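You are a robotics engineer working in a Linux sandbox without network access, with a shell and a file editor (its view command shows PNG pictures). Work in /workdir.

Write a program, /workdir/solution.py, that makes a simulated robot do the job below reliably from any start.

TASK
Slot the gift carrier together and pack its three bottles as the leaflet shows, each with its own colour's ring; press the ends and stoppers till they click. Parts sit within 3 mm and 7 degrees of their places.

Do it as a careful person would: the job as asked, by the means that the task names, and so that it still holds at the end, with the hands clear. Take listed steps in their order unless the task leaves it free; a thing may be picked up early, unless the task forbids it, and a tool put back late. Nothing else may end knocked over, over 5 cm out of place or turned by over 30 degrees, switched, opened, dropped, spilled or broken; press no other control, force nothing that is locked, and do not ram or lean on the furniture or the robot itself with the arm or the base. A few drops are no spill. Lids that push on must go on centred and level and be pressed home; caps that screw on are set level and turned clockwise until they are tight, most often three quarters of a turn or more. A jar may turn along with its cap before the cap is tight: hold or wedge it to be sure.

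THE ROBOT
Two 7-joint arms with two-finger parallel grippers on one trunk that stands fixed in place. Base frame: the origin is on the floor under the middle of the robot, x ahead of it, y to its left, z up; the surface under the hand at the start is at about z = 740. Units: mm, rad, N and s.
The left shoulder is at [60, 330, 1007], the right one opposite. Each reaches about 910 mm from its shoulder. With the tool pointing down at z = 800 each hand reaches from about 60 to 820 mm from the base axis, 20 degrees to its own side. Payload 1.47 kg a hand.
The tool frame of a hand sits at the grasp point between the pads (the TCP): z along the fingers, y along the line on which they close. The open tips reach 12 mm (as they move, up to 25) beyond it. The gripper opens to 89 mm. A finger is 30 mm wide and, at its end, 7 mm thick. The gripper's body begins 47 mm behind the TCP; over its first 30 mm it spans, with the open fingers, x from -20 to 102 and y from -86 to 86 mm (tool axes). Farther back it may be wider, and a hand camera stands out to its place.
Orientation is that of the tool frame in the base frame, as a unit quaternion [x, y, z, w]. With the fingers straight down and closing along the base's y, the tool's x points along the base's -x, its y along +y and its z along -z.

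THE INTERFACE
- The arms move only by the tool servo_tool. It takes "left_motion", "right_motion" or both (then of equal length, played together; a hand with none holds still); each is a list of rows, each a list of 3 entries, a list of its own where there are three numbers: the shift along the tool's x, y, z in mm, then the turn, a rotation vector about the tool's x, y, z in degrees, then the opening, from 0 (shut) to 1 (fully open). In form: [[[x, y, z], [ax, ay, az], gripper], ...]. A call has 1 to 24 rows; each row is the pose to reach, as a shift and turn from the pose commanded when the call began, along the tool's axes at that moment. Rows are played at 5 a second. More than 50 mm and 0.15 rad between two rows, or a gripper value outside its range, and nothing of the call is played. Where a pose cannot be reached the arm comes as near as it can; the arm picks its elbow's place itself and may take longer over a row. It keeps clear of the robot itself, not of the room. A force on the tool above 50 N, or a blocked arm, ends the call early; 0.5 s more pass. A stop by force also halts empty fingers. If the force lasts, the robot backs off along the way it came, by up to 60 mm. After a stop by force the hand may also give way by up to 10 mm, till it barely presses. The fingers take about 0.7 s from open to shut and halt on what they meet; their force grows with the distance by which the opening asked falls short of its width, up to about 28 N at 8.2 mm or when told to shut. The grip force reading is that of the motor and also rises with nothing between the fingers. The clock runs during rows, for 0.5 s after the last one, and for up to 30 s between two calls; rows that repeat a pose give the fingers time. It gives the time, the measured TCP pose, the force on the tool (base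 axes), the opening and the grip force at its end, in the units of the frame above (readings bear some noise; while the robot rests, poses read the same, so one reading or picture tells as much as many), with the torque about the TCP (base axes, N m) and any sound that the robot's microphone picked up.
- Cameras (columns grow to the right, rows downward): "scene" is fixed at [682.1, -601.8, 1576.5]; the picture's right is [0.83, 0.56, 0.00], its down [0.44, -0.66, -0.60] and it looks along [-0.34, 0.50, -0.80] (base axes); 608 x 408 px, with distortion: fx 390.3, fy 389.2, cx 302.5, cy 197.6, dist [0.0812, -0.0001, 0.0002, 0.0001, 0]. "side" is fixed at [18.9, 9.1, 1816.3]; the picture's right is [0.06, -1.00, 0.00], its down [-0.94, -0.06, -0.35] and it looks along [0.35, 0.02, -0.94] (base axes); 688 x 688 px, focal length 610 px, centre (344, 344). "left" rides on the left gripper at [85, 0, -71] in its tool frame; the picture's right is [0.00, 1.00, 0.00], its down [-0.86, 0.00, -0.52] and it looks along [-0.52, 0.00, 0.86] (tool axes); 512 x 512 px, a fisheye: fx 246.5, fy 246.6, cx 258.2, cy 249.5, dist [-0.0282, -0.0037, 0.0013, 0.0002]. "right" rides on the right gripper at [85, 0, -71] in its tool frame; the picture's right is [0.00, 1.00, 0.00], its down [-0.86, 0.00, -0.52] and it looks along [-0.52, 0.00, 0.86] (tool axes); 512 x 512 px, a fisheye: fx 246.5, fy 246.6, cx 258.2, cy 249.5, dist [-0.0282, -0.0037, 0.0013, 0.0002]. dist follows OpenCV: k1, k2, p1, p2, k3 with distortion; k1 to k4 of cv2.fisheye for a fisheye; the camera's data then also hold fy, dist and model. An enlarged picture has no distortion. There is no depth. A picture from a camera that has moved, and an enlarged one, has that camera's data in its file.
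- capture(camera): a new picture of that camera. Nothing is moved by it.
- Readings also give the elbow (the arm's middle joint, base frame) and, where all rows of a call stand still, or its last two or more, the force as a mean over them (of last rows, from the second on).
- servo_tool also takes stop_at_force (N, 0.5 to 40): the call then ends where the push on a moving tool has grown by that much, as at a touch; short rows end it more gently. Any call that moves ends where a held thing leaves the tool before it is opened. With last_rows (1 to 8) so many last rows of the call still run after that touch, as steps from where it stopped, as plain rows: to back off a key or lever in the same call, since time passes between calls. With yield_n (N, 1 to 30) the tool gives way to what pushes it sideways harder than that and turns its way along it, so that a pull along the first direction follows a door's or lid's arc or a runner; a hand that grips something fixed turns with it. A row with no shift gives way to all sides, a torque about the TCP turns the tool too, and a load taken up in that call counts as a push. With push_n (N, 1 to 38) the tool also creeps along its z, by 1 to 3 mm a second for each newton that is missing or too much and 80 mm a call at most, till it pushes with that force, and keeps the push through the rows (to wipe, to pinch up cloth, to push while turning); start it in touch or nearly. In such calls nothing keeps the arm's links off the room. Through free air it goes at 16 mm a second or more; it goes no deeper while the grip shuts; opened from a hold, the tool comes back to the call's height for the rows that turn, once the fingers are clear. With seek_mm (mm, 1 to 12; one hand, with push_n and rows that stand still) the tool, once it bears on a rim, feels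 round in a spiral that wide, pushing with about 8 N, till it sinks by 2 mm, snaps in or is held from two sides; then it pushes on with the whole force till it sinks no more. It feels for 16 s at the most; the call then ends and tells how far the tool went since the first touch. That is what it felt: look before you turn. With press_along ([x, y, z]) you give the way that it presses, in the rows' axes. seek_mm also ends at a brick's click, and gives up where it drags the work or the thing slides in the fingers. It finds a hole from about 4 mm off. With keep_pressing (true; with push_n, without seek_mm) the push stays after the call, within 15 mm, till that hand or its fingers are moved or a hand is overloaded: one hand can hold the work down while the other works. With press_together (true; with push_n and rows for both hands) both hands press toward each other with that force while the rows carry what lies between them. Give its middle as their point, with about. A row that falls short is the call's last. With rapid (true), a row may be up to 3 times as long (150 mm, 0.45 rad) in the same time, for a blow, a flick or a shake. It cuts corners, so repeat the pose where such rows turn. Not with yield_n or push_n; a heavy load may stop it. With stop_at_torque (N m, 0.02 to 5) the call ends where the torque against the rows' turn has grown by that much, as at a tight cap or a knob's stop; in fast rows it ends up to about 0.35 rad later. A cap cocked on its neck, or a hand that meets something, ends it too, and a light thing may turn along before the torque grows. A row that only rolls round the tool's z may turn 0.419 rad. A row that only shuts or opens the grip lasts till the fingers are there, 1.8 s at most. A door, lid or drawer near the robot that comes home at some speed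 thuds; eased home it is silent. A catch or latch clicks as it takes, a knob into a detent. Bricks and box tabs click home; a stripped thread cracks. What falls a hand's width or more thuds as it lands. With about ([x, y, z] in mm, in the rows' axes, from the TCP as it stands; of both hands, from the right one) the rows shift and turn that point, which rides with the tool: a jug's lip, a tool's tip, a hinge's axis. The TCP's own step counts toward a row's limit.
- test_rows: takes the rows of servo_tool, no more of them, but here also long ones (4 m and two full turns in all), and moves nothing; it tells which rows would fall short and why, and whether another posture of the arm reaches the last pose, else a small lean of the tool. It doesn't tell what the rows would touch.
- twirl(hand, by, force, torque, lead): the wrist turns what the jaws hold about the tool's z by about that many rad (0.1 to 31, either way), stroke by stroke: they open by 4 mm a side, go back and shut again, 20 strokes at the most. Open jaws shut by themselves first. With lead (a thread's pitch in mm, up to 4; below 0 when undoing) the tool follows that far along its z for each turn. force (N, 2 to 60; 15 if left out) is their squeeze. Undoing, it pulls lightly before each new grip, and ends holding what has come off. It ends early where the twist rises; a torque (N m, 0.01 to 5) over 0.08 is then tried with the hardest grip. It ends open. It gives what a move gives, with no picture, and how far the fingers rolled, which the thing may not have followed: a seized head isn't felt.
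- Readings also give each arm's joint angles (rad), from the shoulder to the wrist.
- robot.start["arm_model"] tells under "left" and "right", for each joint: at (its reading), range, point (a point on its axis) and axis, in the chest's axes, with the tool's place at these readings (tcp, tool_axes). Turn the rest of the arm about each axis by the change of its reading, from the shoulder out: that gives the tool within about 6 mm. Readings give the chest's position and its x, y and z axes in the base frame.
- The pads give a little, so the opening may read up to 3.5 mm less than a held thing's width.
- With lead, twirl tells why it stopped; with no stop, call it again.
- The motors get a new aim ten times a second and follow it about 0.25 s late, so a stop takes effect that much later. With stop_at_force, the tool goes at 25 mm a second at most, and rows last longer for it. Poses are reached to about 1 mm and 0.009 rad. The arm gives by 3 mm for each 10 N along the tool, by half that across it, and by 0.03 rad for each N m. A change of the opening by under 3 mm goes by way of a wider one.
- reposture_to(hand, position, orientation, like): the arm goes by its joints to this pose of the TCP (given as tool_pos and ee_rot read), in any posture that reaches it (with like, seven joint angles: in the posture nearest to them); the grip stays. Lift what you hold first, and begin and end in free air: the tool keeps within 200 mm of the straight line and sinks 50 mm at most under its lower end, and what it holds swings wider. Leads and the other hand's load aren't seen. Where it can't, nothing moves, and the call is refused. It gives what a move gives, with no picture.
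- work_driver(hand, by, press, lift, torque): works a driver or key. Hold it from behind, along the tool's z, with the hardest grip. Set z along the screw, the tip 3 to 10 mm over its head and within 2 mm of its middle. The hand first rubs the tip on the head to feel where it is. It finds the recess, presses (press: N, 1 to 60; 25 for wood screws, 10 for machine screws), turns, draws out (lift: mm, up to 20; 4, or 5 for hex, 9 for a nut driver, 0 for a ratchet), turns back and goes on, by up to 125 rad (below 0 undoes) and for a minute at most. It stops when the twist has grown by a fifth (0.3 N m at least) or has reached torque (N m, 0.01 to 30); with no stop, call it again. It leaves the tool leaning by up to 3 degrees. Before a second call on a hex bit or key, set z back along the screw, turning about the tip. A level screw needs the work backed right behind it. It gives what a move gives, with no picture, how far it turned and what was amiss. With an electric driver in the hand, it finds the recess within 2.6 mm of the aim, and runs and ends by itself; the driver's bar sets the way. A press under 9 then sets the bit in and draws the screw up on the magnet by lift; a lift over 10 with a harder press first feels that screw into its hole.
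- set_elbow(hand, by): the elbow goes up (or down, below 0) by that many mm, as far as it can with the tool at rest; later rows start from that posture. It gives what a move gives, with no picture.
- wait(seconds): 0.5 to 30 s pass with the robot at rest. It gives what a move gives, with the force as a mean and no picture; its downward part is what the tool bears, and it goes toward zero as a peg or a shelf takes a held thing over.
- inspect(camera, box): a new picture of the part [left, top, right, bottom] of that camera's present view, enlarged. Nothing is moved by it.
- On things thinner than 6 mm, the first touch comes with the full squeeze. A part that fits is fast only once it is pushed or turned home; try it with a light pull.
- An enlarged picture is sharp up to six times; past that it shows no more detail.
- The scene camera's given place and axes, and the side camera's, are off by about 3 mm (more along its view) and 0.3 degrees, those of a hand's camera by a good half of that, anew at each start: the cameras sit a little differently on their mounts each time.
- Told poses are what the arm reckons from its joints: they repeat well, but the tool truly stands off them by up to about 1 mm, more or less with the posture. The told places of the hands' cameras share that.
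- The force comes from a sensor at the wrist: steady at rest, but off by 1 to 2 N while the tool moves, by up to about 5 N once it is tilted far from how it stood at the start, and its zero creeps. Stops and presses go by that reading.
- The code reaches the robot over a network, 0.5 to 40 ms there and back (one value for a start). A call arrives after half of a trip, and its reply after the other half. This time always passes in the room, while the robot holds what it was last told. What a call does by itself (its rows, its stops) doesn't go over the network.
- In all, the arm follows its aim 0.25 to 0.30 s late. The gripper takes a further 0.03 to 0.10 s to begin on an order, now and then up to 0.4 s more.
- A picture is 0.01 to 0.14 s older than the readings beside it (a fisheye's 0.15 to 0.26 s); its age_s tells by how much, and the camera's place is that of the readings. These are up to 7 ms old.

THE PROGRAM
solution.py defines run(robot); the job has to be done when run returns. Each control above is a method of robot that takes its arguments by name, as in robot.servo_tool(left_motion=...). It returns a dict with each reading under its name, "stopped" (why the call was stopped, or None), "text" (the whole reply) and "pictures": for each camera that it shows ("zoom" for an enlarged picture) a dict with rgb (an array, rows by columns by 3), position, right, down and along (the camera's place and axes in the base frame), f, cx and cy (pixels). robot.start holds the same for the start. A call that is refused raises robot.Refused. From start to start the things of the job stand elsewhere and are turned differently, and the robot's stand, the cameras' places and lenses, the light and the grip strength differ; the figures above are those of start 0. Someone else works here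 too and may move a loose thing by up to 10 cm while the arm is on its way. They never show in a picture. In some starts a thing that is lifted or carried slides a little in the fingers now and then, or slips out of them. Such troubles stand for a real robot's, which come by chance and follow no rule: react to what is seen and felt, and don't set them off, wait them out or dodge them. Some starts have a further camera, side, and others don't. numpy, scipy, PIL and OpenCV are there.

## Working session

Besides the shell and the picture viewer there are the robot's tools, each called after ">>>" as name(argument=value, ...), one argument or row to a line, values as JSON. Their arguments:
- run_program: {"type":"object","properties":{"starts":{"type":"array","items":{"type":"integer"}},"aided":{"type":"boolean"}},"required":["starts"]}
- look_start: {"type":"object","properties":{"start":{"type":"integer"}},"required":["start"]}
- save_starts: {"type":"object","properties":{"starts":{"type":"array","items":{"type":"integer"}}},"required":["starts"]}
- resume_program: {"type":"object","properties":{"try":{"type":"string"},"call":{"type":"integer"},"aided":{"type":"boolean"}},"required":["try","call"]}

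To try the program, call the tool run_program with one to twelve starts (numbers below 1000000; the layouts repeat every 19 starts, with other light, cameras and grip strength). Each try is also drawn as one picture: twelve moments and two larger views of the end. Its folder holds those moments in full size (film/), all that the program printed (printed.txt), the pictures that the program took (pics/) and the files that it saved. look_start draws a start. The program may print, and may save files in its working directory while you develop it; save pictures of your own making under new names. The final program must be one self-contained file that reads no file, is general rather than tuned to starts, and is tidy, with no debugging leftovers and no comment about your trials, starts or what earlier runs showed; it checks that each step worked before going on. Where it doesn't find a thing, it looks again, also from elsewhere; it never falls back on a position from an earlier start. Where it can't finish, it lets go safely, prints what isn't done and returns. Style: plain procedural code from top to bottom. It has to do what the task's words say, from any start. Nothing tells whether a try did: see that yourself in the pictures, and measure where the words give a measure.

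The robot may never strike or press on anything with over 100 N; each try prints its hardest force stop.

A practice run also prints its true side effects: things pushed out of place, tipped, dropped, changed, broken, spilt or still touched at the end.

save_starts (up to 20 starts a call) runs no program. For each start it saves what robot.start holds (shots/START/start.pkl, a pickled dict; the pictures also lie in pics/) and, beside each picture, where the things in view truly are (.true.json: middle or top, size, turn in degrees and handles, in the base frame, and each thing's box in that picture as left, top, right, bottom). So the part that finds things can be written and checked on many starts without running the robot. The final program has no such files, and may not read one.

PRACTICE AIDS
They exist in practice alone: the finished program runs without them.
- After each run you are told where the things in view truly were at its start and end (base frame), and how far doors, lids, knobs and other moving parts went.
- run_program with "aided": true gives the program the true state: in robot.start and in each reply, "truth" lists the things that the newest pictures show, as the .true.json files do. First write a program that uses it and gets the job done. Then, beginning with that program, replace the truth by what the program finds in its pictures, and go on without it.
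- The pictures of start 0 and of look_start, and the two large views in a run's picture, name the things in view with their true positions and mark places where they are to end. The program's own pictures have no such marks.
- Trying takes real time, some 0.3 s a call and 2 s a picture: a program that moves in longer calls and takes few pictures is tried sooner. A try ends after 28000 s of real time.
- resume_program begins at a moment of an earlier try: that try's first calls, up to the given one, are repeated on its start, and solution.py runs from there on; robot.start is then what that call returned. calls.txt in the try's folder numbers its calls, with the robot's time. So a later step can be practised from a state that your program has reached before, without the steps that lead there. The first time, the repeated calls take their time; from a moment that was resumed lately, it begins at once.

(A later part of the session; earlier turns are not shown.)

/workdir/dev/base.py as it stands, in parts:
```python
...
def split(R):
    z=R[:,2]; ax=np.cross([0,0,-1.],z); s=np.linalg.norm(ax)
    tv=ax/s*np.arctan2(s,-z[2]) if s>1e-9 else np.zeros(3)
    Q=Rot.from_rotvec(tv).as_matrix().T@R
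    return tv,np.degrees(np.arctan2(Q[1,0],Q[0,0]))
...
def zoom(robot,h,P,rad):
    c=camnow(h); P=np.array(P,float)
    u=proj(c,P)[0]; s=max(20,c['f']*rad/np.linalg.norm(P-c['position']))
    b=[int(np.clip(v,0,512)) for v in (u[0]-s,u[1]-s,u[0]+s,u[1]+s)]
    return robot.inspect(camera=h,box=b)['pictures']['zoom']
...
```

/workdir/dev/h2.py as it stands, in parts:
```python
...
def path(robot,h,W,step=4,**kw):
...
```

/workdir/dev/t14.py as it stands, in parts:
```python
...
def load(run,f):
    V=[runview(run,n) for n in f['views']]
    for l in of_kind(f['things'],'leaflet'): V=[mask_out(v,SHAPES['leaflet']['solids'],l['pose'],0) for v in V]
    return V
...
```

View /workdir/v/a.png

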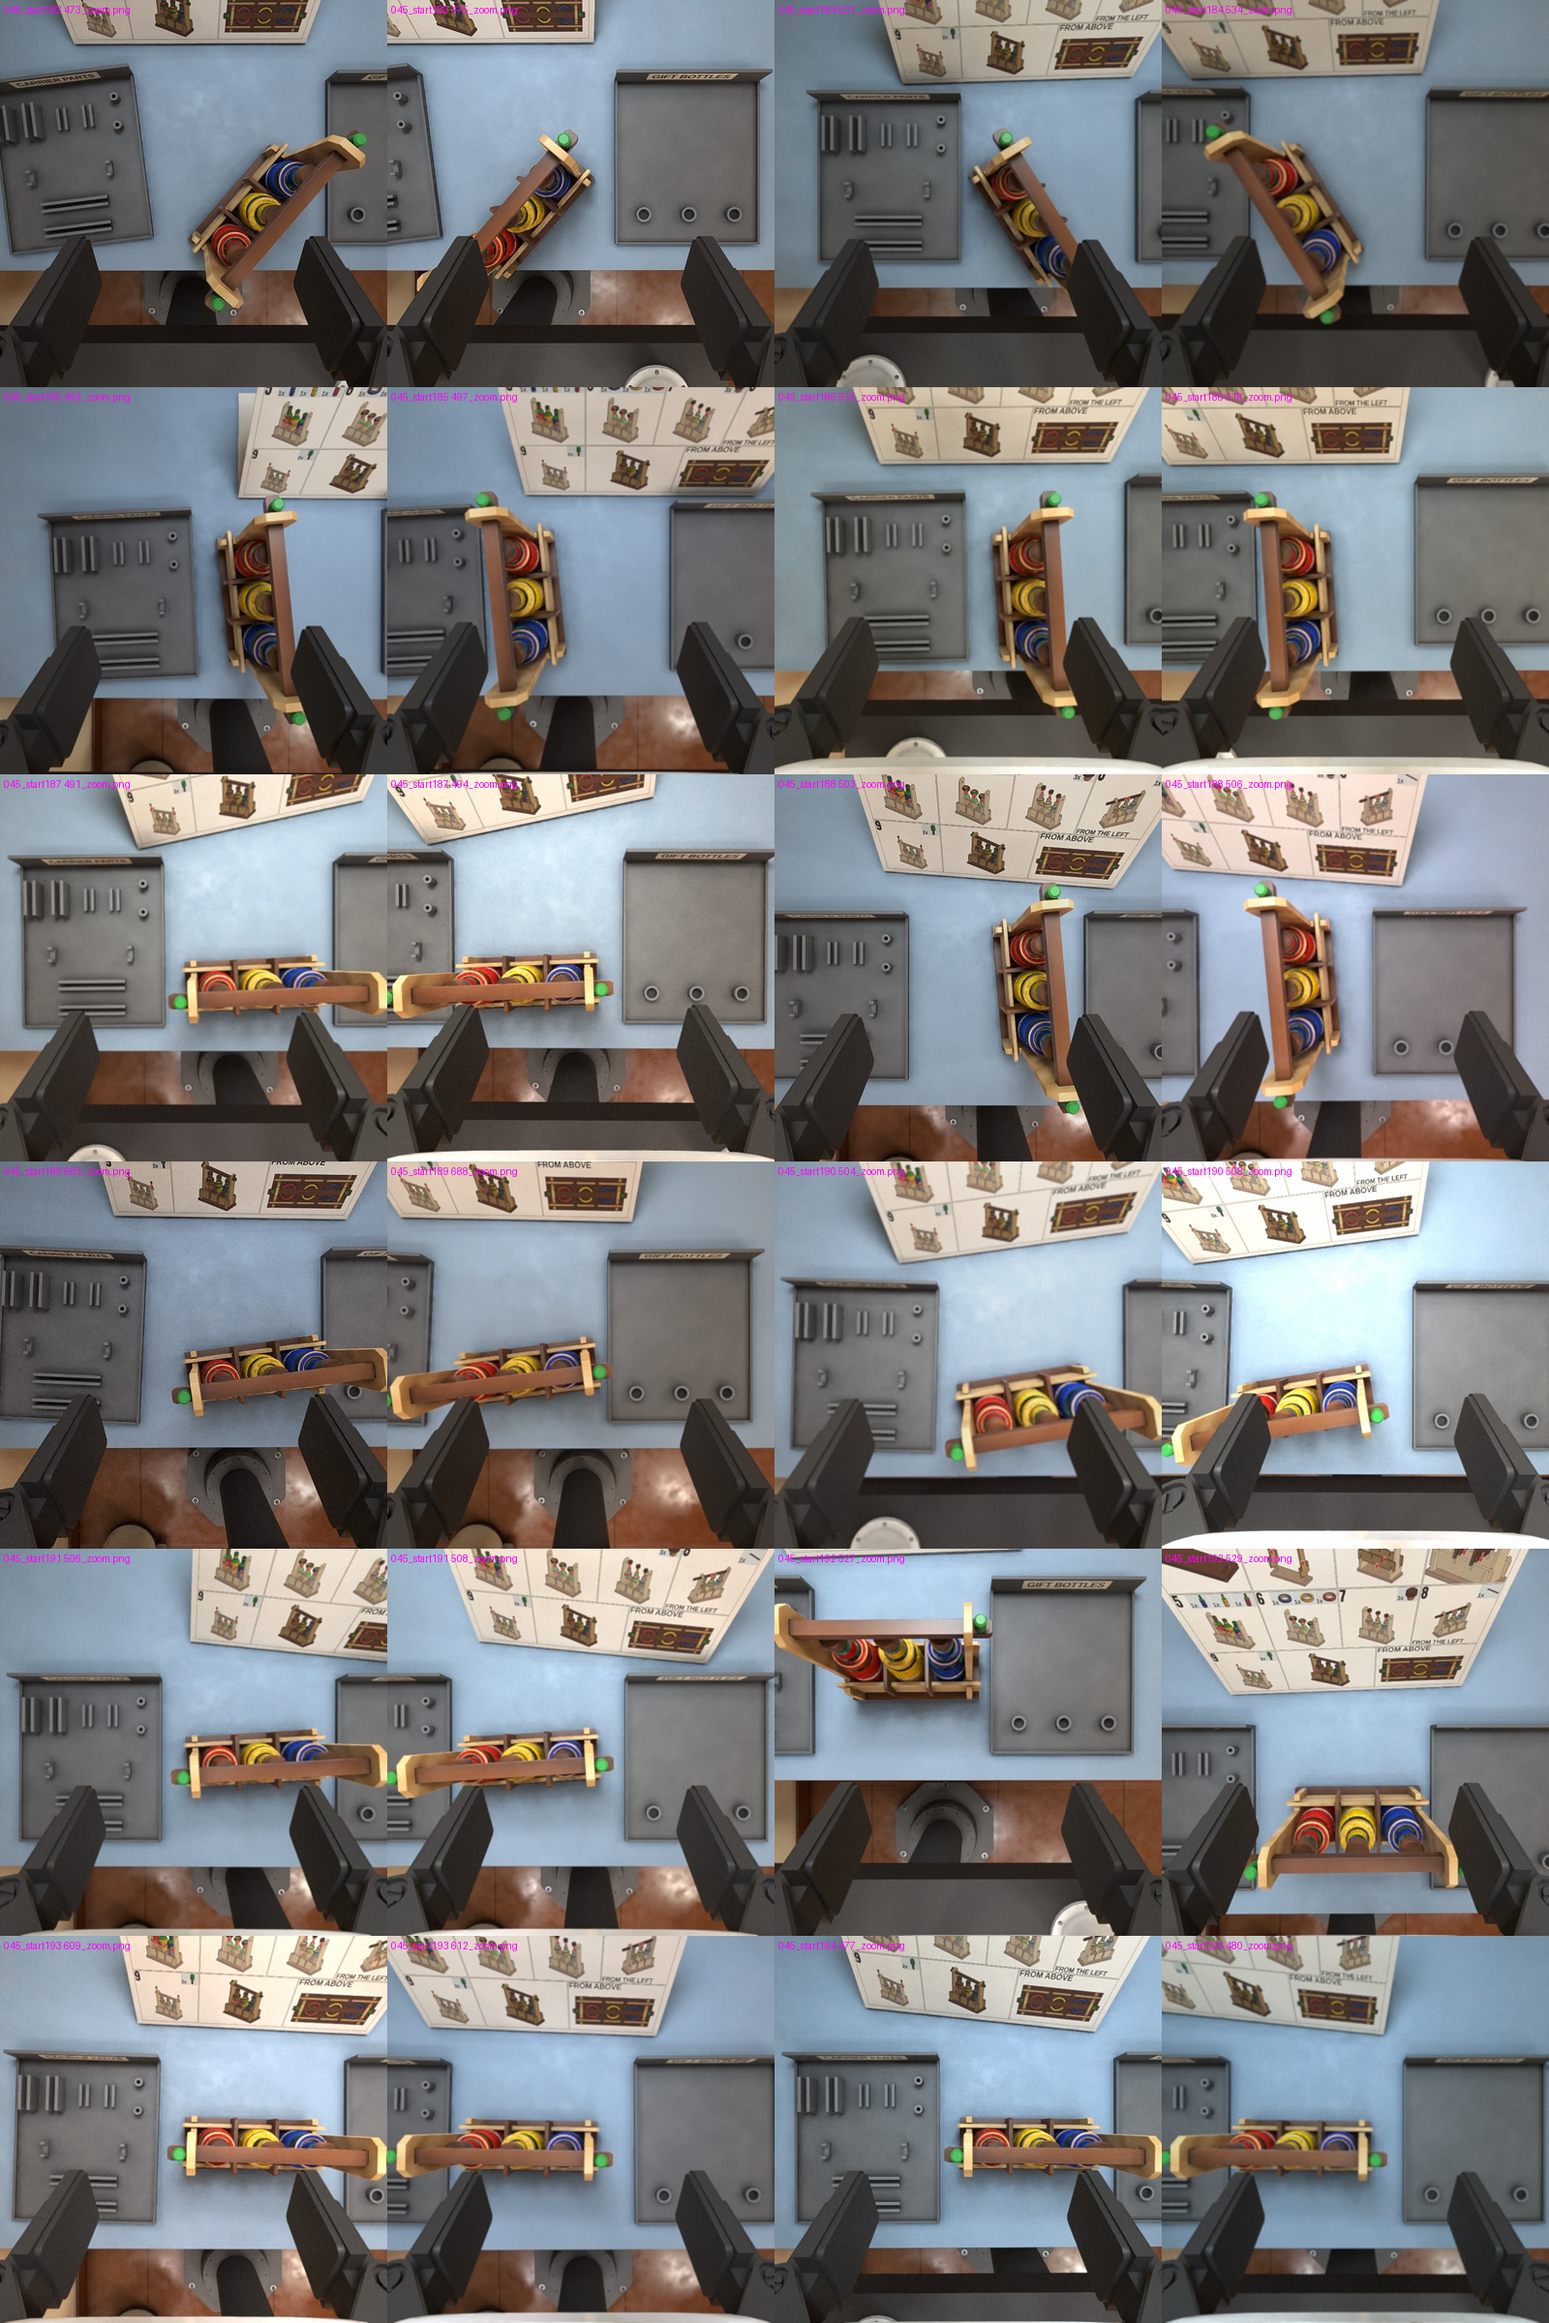

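```bash
cd /workdir && sed -n 175,220p src/a_shapes.py; sed -n 266,402p src/f_work.py; sed -n 452,490p src/d_plan.py
```

```text
SHAPES = {
    "floor": slab([oblong(0, 0, 112, 46), oblong(94.5, 0, 5, 22.5)[::-1], oblong(-94.5, 0, 5, 22.5)[::-1]], 16.0,
                  [box(-112, 112, -46, 46, 0, 16)]),
    "end": plate([mirrored([(22, 0), (22, 11), (46, 11), (46, 64.5), (42, 68.5), (36.5, 68.5), (34.5, 64.5),
                            (34.5, 43.5), (27.5, 43.5), (27.5, 64.5), (25.5, 68.5), (22, 68.5), (22, 205),
                            (13, 214)]), oblong(0, 193, 8.5, 6.7)[::-1]], 9.0,
                 [(-22, 22, 0, 186.3), (-46, 46, 11, 43.5), (34.5, 46, 11, 67), (-46, -34.5, 11, 67),
                  (-27.5, 27.5, 11, 67), (8.5, 22, 186, 207), (-22, -8.5, 186, 207), (-15, 15, 199.7, 214)]),
    "side": plate([mirrored([(87.5, 0), (89.5, 4), (89.5, 25), (99.5, 25), (99.5, 4), (101.5, 0), (112, 0),
                             (112, 46), (108, 50), (36.85, 50), (34.85, 46), (34.85, 30), (27.65, 30),
                             (27.65, 46), (25.65, 50)])], 6.0,
                  [(-89.5, 89.5, 0, 30), (99.5, 112, 0, 47), (-112, -99.5, 0, 47), (34.85, 109, 25, 50),
                   (-109, -34.85, 25, 50), (-27.65, 27.65, 25, 50)]),
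    "divider": plate([mirrored([(25.5, 0), (27.5, 4), (27.5, 20), (34.5, 20), (34.5, 4), (36.5, 0), (44, 0),
                                (44, 48), (40, 52)])], 6.0,
                     [(-27.5, 27.5, 0, 20), (34.5, 44, 0, 20), (-44, -34.5, 0, 20), (-44, 44, 20, 49),
                      (-41, 41, 20, 52)]),
    "bar": slab([mirrored([(116, -8), (120, -6), (120, 6), (116, 8)]), round_hole(106.6, 3.5),
                 round_hole(-106.6, 3.5)], 12.0, [box(-119, 119, -8, 8, 0, 12)]),
    "bottle": lathe([(0, 0, 0), (27, 2, 0), (27, 13, 1), (27, 65, 0), (27, 71, 1), (27, 94, 0), (12.5, 112, 0),
                     (13, 122, 1), (13, 136, 0), (13, 149.5, 0), (0, 150, 0)],
                    [post(27, 0, 96), post(19, 96, 105), post(13, 96, 150)], 3.0),
    "ring": lathe([(15, 0, 0), (23, 0, 0), (23, 12, 0), (21.2, 12, 1), (16.8, 12, 0), (15, 12, 0), (15, 0, 0)],
                  [post(23, 0, 12)], 2.0),
    "stopper": lathe([(0, 0, 0), (8.8, 2, 0), (8.8, 12, 1), (14, 12, 1), (14, 23.5, 1), (11.8, 26, 1), (0, 26, 1)],
                     [post(8.8, 0, 12), post(14, 12, 24.5)], 1.5),
    "peg": lathe([(0, 0, 0), (3, 1, 0), (3, 18, 1), (6.5, 18, 1), (6.5, 32.5, 1), (5, 34, 1), (0, 34, 1)],
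                 [post(3, 0, 18), post(6.5, 18, 33)], 1.2),
    "parts tray": tray([post(8, 6, 24, x, -99) for x in (53, 103)]
                       + [box(-36, -6, y - 5, y + 5, 6, 26) for y in (-70, 70)]
                       + [box(x - 9, x + 9, -60, 60, 6, 18) for x in (-76, -121)]
                       + [box(48, 109, y - 10.5, y + 10.5, 6, 33) for y in (100, 52)]
                       + [box(59, 99, y - 9, y + 9, 6, 18) for y in (4, -42)]),
    "bottle tray": tray([post(13, 6, 16, -98, y) for y in (-80, 0, 80)]),
    "leaflet": slab([oblong(148.5, 0, 148.5, 210)], 2.0, [box(0, 297, -210, 210, -1, 2)], 10.0),
    "hand": {"solids": np.vstack([hand_solids(54.0), box(-15.5, 15.5, -27, 27, -47, 25), post(48, -330, -145)])},
}
LEAFLET_LEAN = turn(y=-59)
# How each kind lies when it has fallen over: always with its y axis up.
LIES = {kind: shift(z=rest) @ turn(x=90) @ shift(z=-middle)
        for kind, rest, middle in (("end", 4.5, 107), ("side", 3, 25), ("divider", 3, 26), ("bar", 8, 6),
                                   ("bottle", 27, 53), ("stopper", 14, 19), ("peg", 6.5, 26))}


def feel_in(cell, hand, touch, tip, axes, mouth, tries, pushes=1):
    """Tries the likeliest spots for an opening until the tip goes in.

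    At the tool pose touch, the tip (tool frame) is believed to be at the opening's rim.
    The axes are two directions across the opening and the way in. A tip that is partly in may get further pushes.
    """
    slack, (force, depth) = np.array(mouth[:2]), mouth[2:]
    offsets = np.stack(np.meshgrid(*[np.arange(-20, 21) / 4] * 2, indexing="ij"), -1)
    square = (offsets ** 2).sum(2)
    belief = np.exp(-square / 2 / 0.6 ** 2) + 0.04 * np.exp(-square / 2 / 1.8 ** 2)
    middle, early = carry(touch, tip), 0
    for _ in range(tries):
        wanted = offsets.reshape(-1, 2)[gaussian_filter(belief, slack * 3, mode="constant").argmax()]
        move(cell, hand, shift(*np.r_[wanted, -3] @ axes) @ touch, stride=12.0)
        for _ in range(3):
            miss = wanted - axes[:2] @ (carry(tool_pose(cell, hand), tip) - middle)
            if (np.abs(miss) < np.maximum(0.3, slack * 0.4)).all():
                break
            move(cell, hand, shift(*miss @ axes[:2]) @ cell["aim"][hand])
        reached = np.r_[wanted, -3]
        for _ in range(pushes):
            way = shift(*(depth + 2.2 - reached[2]) * axes[2])
            move(cell, hand, way @ cell["aim"][hand], stride=2.0, stop_at_force=force)
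            reached = axes @ (carry(tool_pose(cell, hand), tip) - middle)
            log('   feel', wanted, reached)  #dev
            if not 1.5 < reached[2] < depth:
                break
        if reached[2] > depth or cell["clicked"] or not still_held(cell, hand):
            return still_held(cell, hand)
        move(cell, hand, shift(*-(reached[2] + 3) * axes[2]) @ cell["aim"][hand], rest=0)
        early += reached[2] < -2.2
        if early > 1:
            break
        belief *= 1 - 0.9 * np.clip(0.5 + (slack - np.abs(offsets - reached[:2])) / 0.8, 0, 1).prod(2)
    return False


def coax(cell, hand, down, force):
    """Works a part that has caught further in, with a steady push and a little swaying and rocking."""
    aim = cell["aim"][hand]
    poses = [aim @ shift(force / 5 * np.sin(angle), force / 8 * np.cos(angle)) @ turn(y=1.5 * np.sin(angle / 2))
             for angle in np.arange(1, 17) * np.pi / 2]
    play(cell, hand, poses + [aim] * 3, push_n=force, press_along=(down @ aim[:3, :3]).tolist())


def height_over(thing, home):
    return home[:3, 2] @ (thing["pose"] - home)[:3, 3]


def press_home(cell, hand, home, drop):
    """Takes a part that has entered its seat the rest of the way, but for the drop; True once it is there."""
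    thing, down = cell["held"][hand], -home[:3, 2]
    kind, force = thing["kind"], FITS[thing["kind"]][1]
    way = height_over(thing, home) + (-drop if drop else 2.5 + force / 3)
    move(cell, hand, shift(*way * down) @ cell["aim"][hand], stride=4.0, stop_at_force=force)
    log('   home?', round(height_over(thing, home), 1), cell["clicked"])  #dev
    for force in (10, 14) if kind in ("side", "divider", "bottle") else ():
        if height_over(thing, home) > 2.5 and still_held(cell, hand):
            coax(cell, hand, down, force)
            log('   COAXED', round(height_over(thing, home), 1))  #dev
    return cell["clicked"] or height_over(thing, home) < (1.5 if kind in CLICKING else drop + 2.2 if drop else 9.0)


def feel_length(cell, hand, ground):
    """Taps the held end on the ground, given as its pose there, to learn how far it has slid in the fingers."""
    end = cell["held"][hand]
    if move(cell, hand, shift(*(ground - end["pose"])[:2, 3]) @ cell["aim"][hand], stop_at_force=5):
        if not move(cell, hand, shift(z=-15) @ ground @ end["grip"], stride=3.0, stop_at_force=4):
            slid = outline_of(end)[:, 2].min() - ground[2, 3]
            log('   SLID', round(slid, 1))  #dev
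            if abs(slid) > 1.5 and still_held(cell, hand):
                end["grip"] = shift(z=slid) @ end["grip"]
    move(cell, hand, shift(z=7) @ cell["aim"][hand])


def draw_bar(cell, hand, bar, seat):
    """Where the bar's hole is too near the end for the held peg's head, draws the bar out by the peg's tip."""
    outward = np.sign(seat[0, 3])
    lack = -outward * sticks_out(bar, of_kind(cell["things"], "floor")[0]["pose"] @ bar["seat"])
    if lack > 0.8:
        log('   DRAW', round(lack, 1))  #dev
        touch = bar["pose"] @ seat @ shift(z=FITS["peg"][0]) @ cell["held"][hand]["grip"]
        way = shift(*outward * (lack + 0.5) * bar["pose"][:3, 0])
        move(cell, hand, shift(z=3) @ touch, rest=2)
        move(cell, hand, shift(z=-4) @ touch, stride=2.0, stop_at_force=4)
        move(cell, hand, way @ shift(z=-0.5) @ cell["aim"][hand], stride=1.0, rest=2, stop_at_force=4)
        move(cell, hand, shift(z=6) @ cell["aim"][hand])
        bar["pose"] = way @ bar["pose"]


def fit_part(cell, hand, anchor, seat, drop):
    """Lowers the held part into its seat on the anchor; True once it is time to let go."""
    thing = cell["held"][hand]
    height, _, mouth = FITS[thing["kind"]]
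    for lead in (0.0, 0.0, 1.4, -1.4):
        if thing["kind"] == "end":
            feel_length(cell, hand, anchor["pose"] @ shift(-14 * np.sign(seat[0, 3]), 0, height) @ seat)
        ready = anchor["pose"] @ seat @ shift(z=height + 7) @ thing["grip"]
        if not move(cell, hand, ready, stride=5.0, rest=2, stop_at_force=6):
            move(cell, hand, shift(z=7) @ cell["aim"][hand], rest=2)
        rim = around(carry(anchor["pose"] @ seat, height * UP), 65 if anchor["kind"] == "floor" else 30)
        view = look(cell, hand, np.r_[rim, outline_of(thing)])
        if not sight_carrier(cell, view, 1.0) and not sight_carrier(cell, look(cell, hand), 3.0):
            break
        if anchor["kind"] == "bottle":
            sighted(cell, [anchor], [view], (0.7, 0.7, 0.4, 0.5, 0.5, 0.05))
        if anchor["kind"] == "bar" and not sighted(cell, [anchor], [view], (1.0, 0.6, 0.5, 0.1, 0.2, 0.3), 0.5):
            break
        sight_held(cell, hand, view)
        if anchor["kind"] == "bar":
            draw_bar(cell, hand, anchor, seat)
        home = anchor["pose"] @ seat
        tip, axes = inverse(thing["grip"])[:3, 3], (home[:3, :3] * [1, 1, -1]).T
        if feel_in(cell, hand, home @ shift(lead, 0, height) @ thing["grip"], tip, axes, mouth, 5):
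            if press_home(cell, hand, home, drop):
                return True
            move(cell, hand, shift(z=4) @ cell["aim"][hand])
            way_out = shift(z=height + 7 - height_over(thing, home)) @ cell["aim"][hand]
            if not move(cell, hand, way_out, stride=4.0, stop_at_force=3) and still_held(cell, hand):
                log('   STUCK')  #dev
                press_home(cell, hand, home, drop)
                return True
        if not still_held(cell, hand):
            break
    return False


def anchor_for(cell, kind, seat):
    """The part on which one of this kind is seated."""
    parts = of_kind(built_parts(cell), {"ring": "bottle", "stopper": "bottle", "peg": "bar"}.get(kind, "floor"))
    return min(parts, key=lambda part: abs(part["seat"][0, 3] - seat[0, 3]))


# ---------------------------------------------------------------- threading the bar
# Held by its middle, the bar goes half-way through the near end and is left to wedge in the hole.
# Then it is taken between the ends, close to its tip, and goes through the far end.


def carrier_steps():
    """Kind, colour and pose on the floor of each part, in the leaflet's order."""
    cells = dict(zip(BOTTLE_ORDER, (62.4, 0.0, -62.4)))
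    outer_first = sorted(cells, key=lambda colour: -abs(cells[colour]))
    return ([("end", "light", standing(x, 0, 5, 90)) for x in (94.5, -94.5)]
            + [("side", "light", standing(0, y, 23.5)) for y in (31, -31)]
            + [("divider", "dark", standing(x, 0, 33.5, 90)) for x in (31.25, -31.25)]
            + [("bottle", colour, standing(cells[colour], 0, 16)) for colour in outer_first]
            + [("ring", colour, standing(cells[colour], 0, 124)) for colour in cells]
            + [("stopper", "dark", standing(x, 0, 154)) for x in cells.values()]
            + [("bar", "dark", standing(0, 0, 192))]
            + [("peg", "green", standing(x, 0, 186)) for x in (106.6, -106.6)])


def place_on_carrier(things, kind, seat):
    floor = of_kind(things, "floor")[0]["pose"]
    inward = inverse(seat)[:3, :3] @ [-np.sign(seat[0, 3]), 0, 0]
    place = {"pose": floor @ seat, "gate": np.array([0.0, 0.0, 35.0]), "drops": [0.0]}
    if kind == "end":
        place["gate"] = 14 * inward + 50 * UP
    if kind == "side":
        place["gate"] = np.array([0.0, 16 * np.sign(seat[1, 3]), 76.0])
    if kind == "divider":
        ends = [end for end in of_kind(things, "end") if end["state"] == "set"]
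        place.update(gate=31 * inward + 62 * UP, beside=ends)
    if kind == "bottle":
        place["gate"] = 30 * inward + 95 * UP
    if kind == "ring":
        place.update(gate=8 * inward + 65 * UP, drops=[5.0, 12.0, 20.0])
    if kind == "bar":
        place.update(tails=[1, -1], alongs=[0, -30, 30], drops=[])
    if kind == "peg":
        place.update(gate=45 * UP - 8 * inward, drops=[9.0, 11.5], shun=floor[:3, :3] @ inward)
    return place


def plan_step(cell, kind, colour, seat):
    """The best plan for a step, and the loose thing that it takes."""
```

```bash
cd /workdir && grep -A22 "STEP red ring" runs/042_start158/log.txt | cut -c1-190; grep -h "STEP .* ring" runs/042_*/log.txt | sed 's/.*\] \(left\|right\)/\1/' | awk '{print $2,$3,$(NF-4),$(NF-3)}' | sort | uniq -c
```

```text
STEP red ring [62.4  0. ] right tilt 14 at [7. 0. 5.] turn 285 open 62.0 drop 5.0 cost 8.2 790
    . 485 r n24 [ 557.7 -566.8  942.4] lag [-0.3  1.4  0.2 -0.1  0.1  0.1] F [-0.1 -0.4  0.4] w 61.6 g 0.1
   see v74 ring 1 met 0.92 share 1.00 (558.8,-564.5,740.5) [ 0.   1.   0.5  0.   0.  -0. ] err [-0.2 -0.5  0.5]
    . 487 r n8 [ 558.1 -565.9  791.8] lag [-0.3  1.   1.1 -0.1  0.1  0.1] F [ 0.2 -0.3 -0.2] w 61.6 g 0.0
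   see v75 ring 1 met 0.91 share 1.00 (558.8,-564.7,740.5) [-0.1 -0.2 -0.   0.   0.  -0. ] err [-0.2 -0.7  0.5]
    . 489 r n5 force=7 [ 558.9 -565.6  767.7] lag [-0.5  0.1  0.6 -0.1  0.1  0.1] F [ 0.1 -0.4  0.1] w 61.6 g 0.1
    . 490 r n4 [ 558.9 -565.6  767.6] lag [-0.5  0.1  0.7 -0.1  0.1  0.1] F [ 0.1 -0.3  0.2] w 46.0 g 28.1
    . 492 r n7 force=20 [ 558.2 -565.7  796.5] lag [-0.3  0.7 -0.4 -0.1  0.1  0.1] F [-0.1 -0.1 -0.1] w 46.0 g 28.0
    . 498 r n24 [ 631.2 -162.3 1006.6] lag [-0.1  0.5 -0.6  0.2 -0.1 -0.3] F [ 0.5 -0.6 -0.3] w 46.0 g 27.9
    . 500 r n7 [ 594.7  -41.7 1006.8] lag [ 0.3 -0.2 -0.7 -0.   0.1  0.3] F [-0.1 -0.1 -0.2] w 46.0 g 27.9
   see v77 floor 10 met 0.89 share 0.91 (594.9,-97.1,740.2,90.5) [-0.   0.4  0.2 -0.  -0.  -0. ] err [-0.1 -0.1  0.2]
    . 501 r n3 [594.1 -42.  956.9] lag [ 0.2 -0.1 -0.6 -0.  -0.   0. ] F [-0.2  0.   0.4] w 46.0 g 28.0
    . 503 r n6 force=6 [594.2 -33.9 940.9] lag [ 0.3  0.  -0.5  0.1  0.  -0.2] F [ 0.  -0.2 -0.1] w 46.0 g 28.1
   see v78 floor 10 met 0.92 share 1.00 (595.7,-97.3,739.5,90.6) [-0.2 -0.8 -0.6 -0.  -0.   0.1] err [ 0.7 -0.3 -0.5]
   see v78 bottle 1 met 0.00 share 0.00 (595.0,-34.9,755.5) [ 0. -0.  0.  0.  0. -0.] err [ 2.   1.  -0.5]
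   held v78 ring [0.92 0.86 0.88 0.49 0.87] [-0.1  0.1 -0.3 -0.  -0.  -0. ] err [0.3 0.1 1.1]
    . 504 r n2 [594.6 -33.9 935.4] lag [ 0.1 -0.3 -0.  -0.1 -0.1 -0.2] F [-0.2 -0.1  0.1] w 46.0 g 27.6
    . 506 r n7 force=3.0 [594.6 -34.  924.3] lag [ 0.  -0.2 -0.1  0.   0.  -0.1] F [-0.2 -0.1  0.1] w 46.0 g 27.0
   feel [0. 0.] [0.03 0.31 8.03]
    . 508 r n9 force=3.0 [594.9 -34.1 895.8] lag [ 0.   0.  -0.6 -0.1 -0.  -0.1] F [-0.2 -0.2  0.3] w 46.0 g 28.1
   home? 5.5 False
    . 510 r n4 [594.9 -34.2 895.9] lag [-0.   0.  -0.7 -0.1 -0.  -0.1] F [-0.2 -0.1  0.3] w 52.8 g 0.0
    . 511 r n3 [595.  -42.  919.9] lag [ 0.2  0.1 -0.4 -0.   0.1 -0.1] F [-0.4  0.1 -0.1] w 52.8 g 0.0
      1 tilt -14 drop 5.0
      1 tilt 0 drop 12.0
     16 tilt 0 drop 5.0
     17 tilt 14 drop 5.0
      1 tilt 38 drop 5.0
```

```bash
cd /workdir && cat > dev/relooks.py <<'EOF'
"""high overview pictures taken after the survey: each group marks a search for something"""
import sys,glob,json,os
for r in sorted(glob.glob(f'runs/{sys.argv[1]}_start*')):
    F=sorted(glob.glob(r+'/pics/*zoom.json'),key=lambda f:int(os.path.basename(f).split('_')[0]))
    H=[]
    for f in F:
        c=json.load(open(f)); n=int(os.path.basename(f).split('_')[0])
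        if abs(c['position'][2]-1210)<4 and c['along'][2]<-0.995: H.append(n)
    G=[]
    for n in H:
        if G and n-G[-1][-1]<9: G[-1].append(n)
        else: G.append([n])
    print(os.path.basename(r),[(g[0],len(g)) for g in G])
EOF
python3 dev/relooks.py 04[45]
```

```text
044_start171 [(14, 8), (499, 2)]
044_start172 [(15, 8), (544, 2)]
044_start173 [(16, 8), (199, 6), (501, 2)]
044_start174 [(14, 8), (197, 4), (542, 2)]
044_start175 [(15, 8), (491, 2)]
044_start176 [(14, 8), (473, 2)]
044_start177 [(15, 8), (512, 2)]
044_start178 [(15, 8), (538, 2)]
044_start179 [(14, 8), (465, 20), (528, 4), (547, 4), (568, 4), (619, 4), (636, 4), (684, 2)]
044_start180 [(15, 8), (510, 2)]
044_start181 [(14, 8), (453, 2), (558, 2)]
044_start182 [(14, 8), (490, 2)]
045_start183 [(14, 8), (473, 2)]
045_start184 [(15, 8), (284, 6), (531, 2)]
045_start185 [(15, 8), (285, 6), (493, 2)]
045_start186 [(16, 8), (351, 4), (515, 2)]
045_start187 [(14, 8), (491, 2)]
045_start188 [(14, 8), (503, 2)]
045_start189 [(14, 8), (585, 2), (683, 2)]
045_start190 [(15, 8), (504, 2)]
045_start191 [(14, 8), (506, 2)]
045_start192 [(14, 8), (521, 4)]
045_start193 [(14, 8), (405, 4), (515, 6), (542, 4), (561, 4), (609, 2)]
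045_start194 [(14, 8), (477, 2)]
```

```bash
cd /workdir && cat > dev/strip.py <<'EOF'
"""strip.py RUN_startN:first:last[:step] ... -> v/a.png"""
import sys,glob,os
from PIL import Image, ImageDraw
P=[]
for a in sys.argv[1:]:
    r,lo,hi,*s=a.split(':')
    F=[f for f in sorted(glob.glob(f'runs/{r}/pics/*zoom.png'),key=lambda f:int(os.path.basename(f).split('_')[0])) if int(lo)<=int(os.path.basename(f).split('_')[0])<=int(hi)]
    P+=[(r,f) for f in F[::int(s[0]) if s else 1]]
W=300; cols=6; im=Image.new('RGB',(W*cols,W*((len(P)+cols-1)//cols)))
for k,(r,f) in enumerate(P):
    a=Image.open(f).convert('RGB'); a.thumbnail((W,W)); ImageDraw.Draw(a).text((4,4),r[-3:]+' '+os.path.basename(f)[:3],fill=(255,0,255)); im.paste(a,(W*(k%cols),W*(k//cols)))
im.save('v/a.png'); print(len(P))
EOF
python3 dev/strip.py 044_start179:450:478 044_start179:515:665
```

```text
51
```

View /workdir/v/a.png

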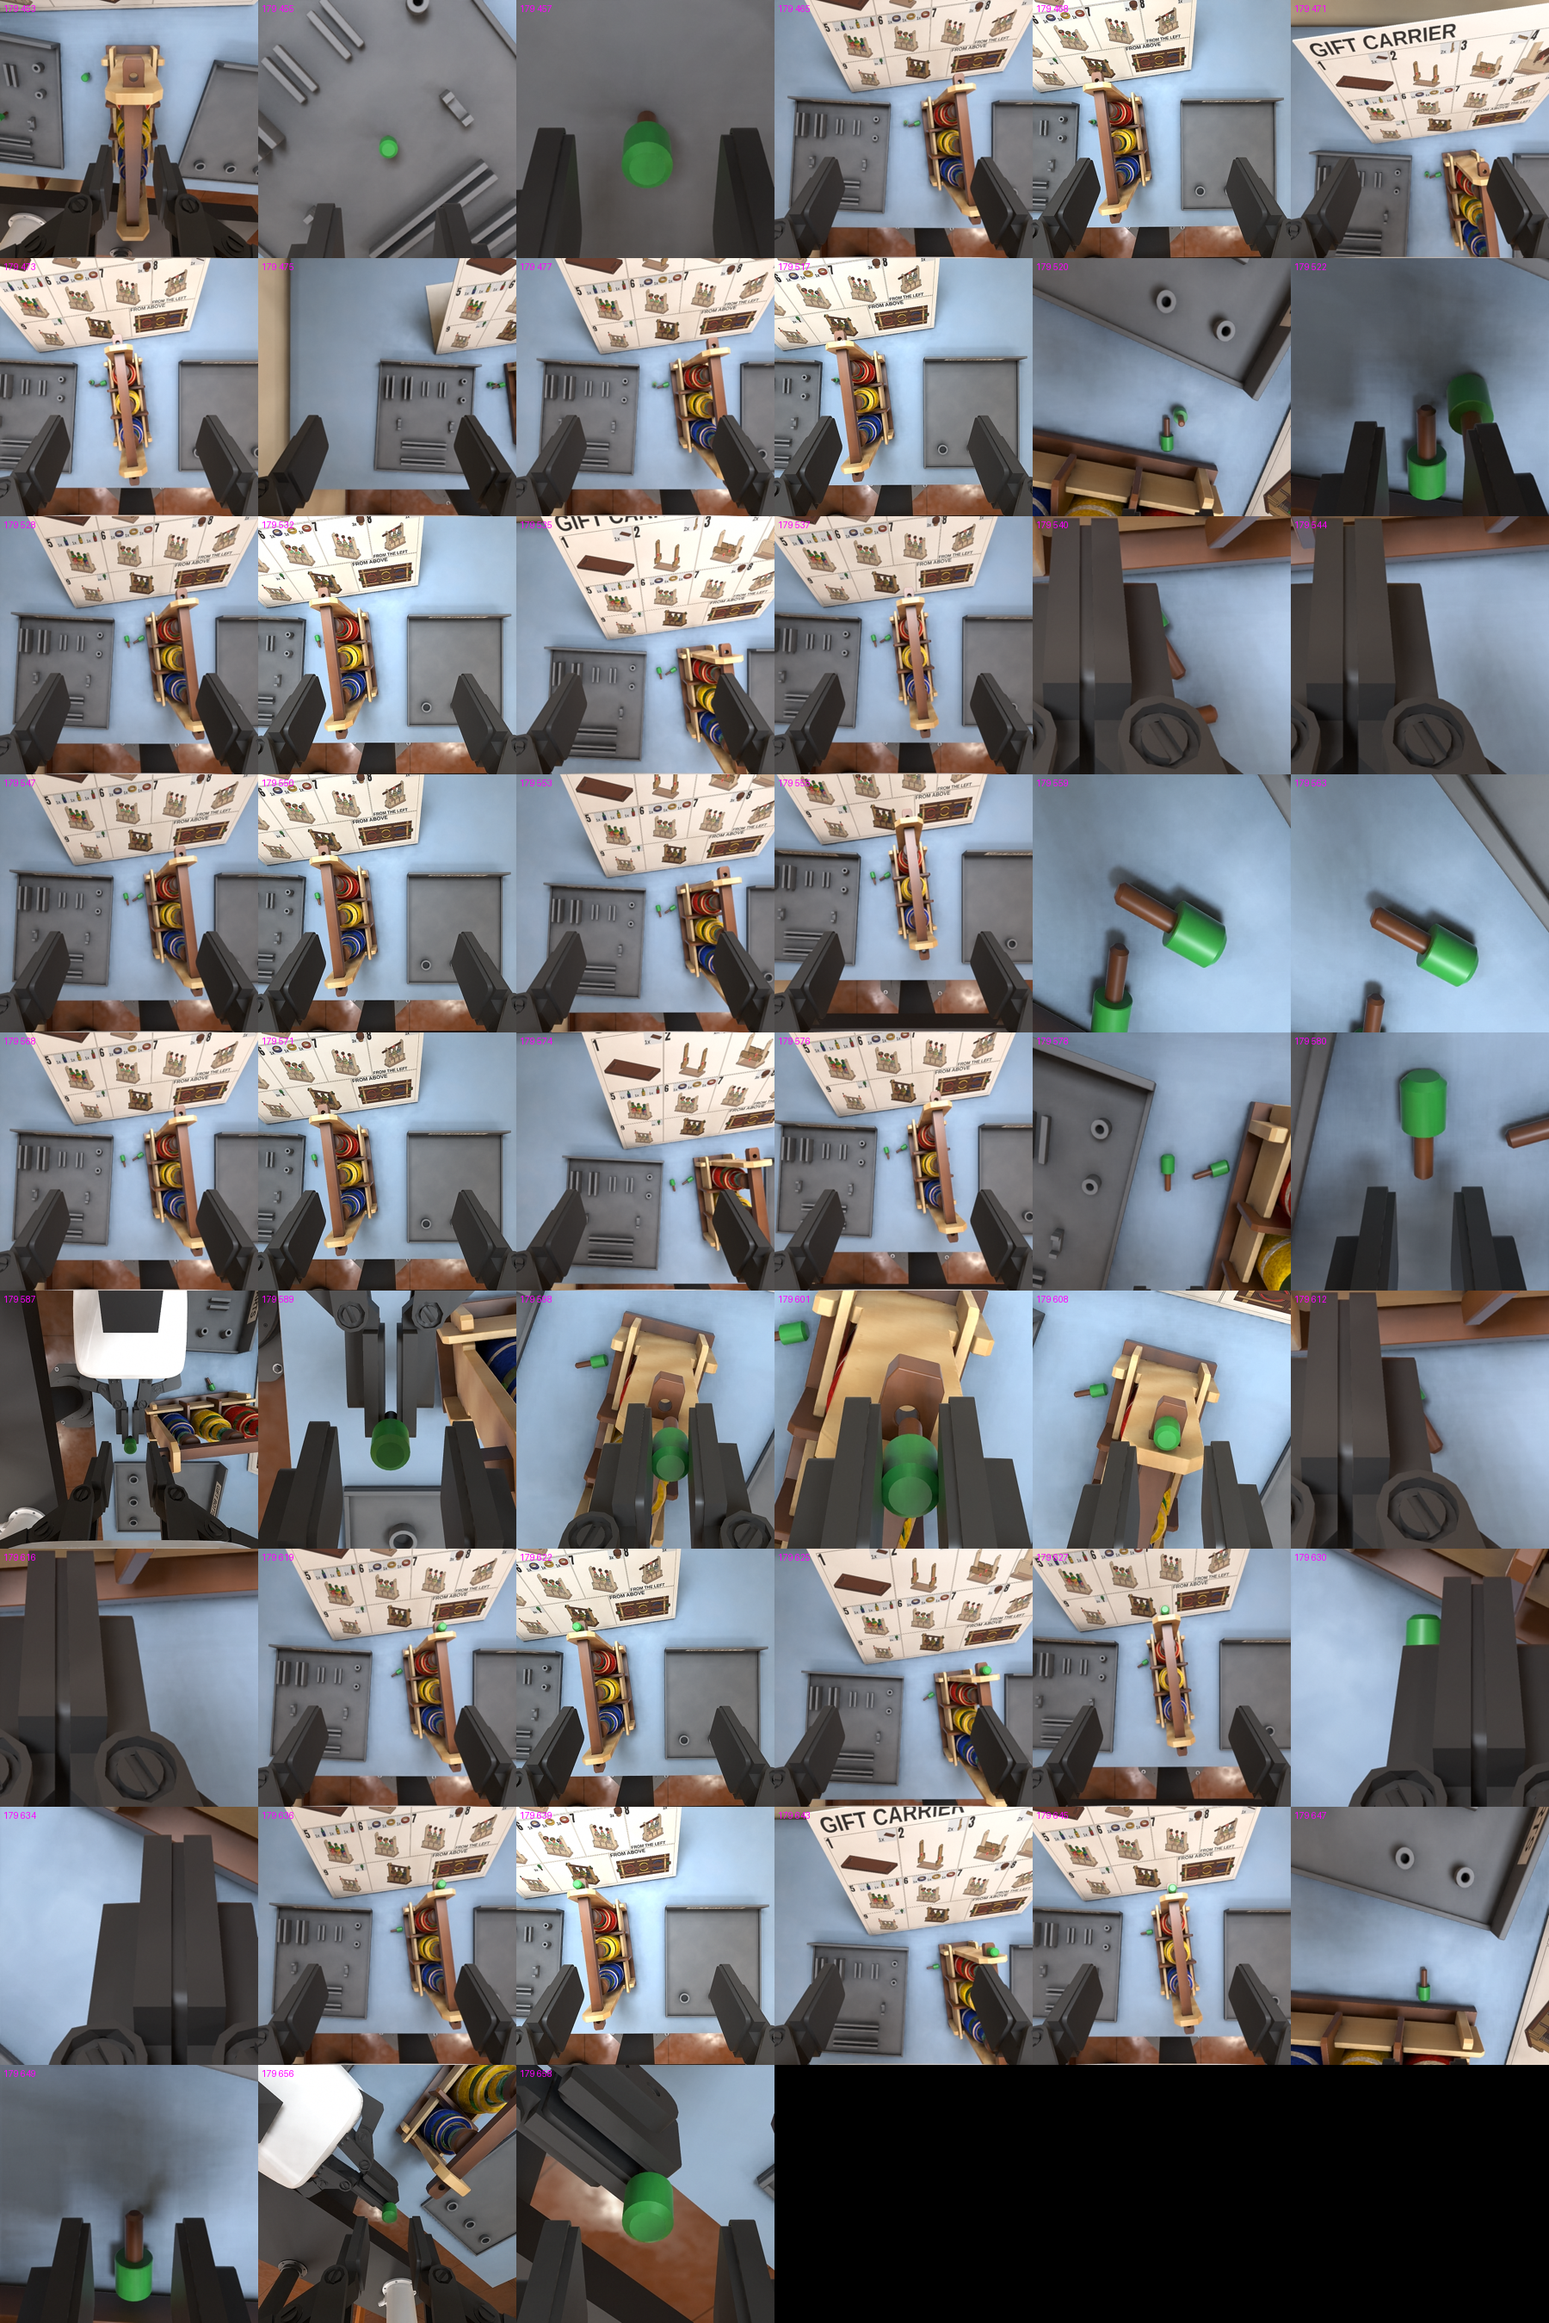

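```bash
cd /workdir && cat > dev/strip2.py <<'EOF'
"""strip2.py RUN_startN:call ... : two pictures before the call and four from the end of the search on -> v/a.png"""
import sys,glob,os,json
from PIL import Image, ImageDraw
P=[]
for a in sys.argv[1:]:
    r,n=a.split(':'); num=lambda f:int(os.path.basename(f).split('_')[0])
    F=sorted(glob.glob(f'runs/{r}/pics/*zoom.png'),key=num); i=[num(f) for f in F].index(int(n)); j=i
    while j<len(F) and abs(json.load(open(F[j].replace('.png','.json')))['position'][2]-1210)<4: j+=1
    P+=[(r,f) for f in F[i-3:i]+[F[j-2]]+(F+F[-1:]*2)[j:j+2]]
W=280; cols=6; im=Image.new('RGB',(W*cols,W*((len(P)+cols-1)//cols)))
for k,(r,f) in enumerate(P):
    a=Image.open(f).convert('RGB'); a.thumbnail((W,W)); ImageDraw.Draw(a).text((4,4),r[-3:]+' '+os.path.basename(f)[:3],fill=(255,0,255)); im.paste(a,(W*(k%cols),W*(k//cols)))
im.save('v/a.png'); print(len(P))
EOF
python3 dev/strip2.py 044_start173:199 044_start174:197 045_start184:284 045_start185:285 045_start186:351 045_start193:405 045_start193:515 045_start193:542 045_start189:585
```

```text
54
```

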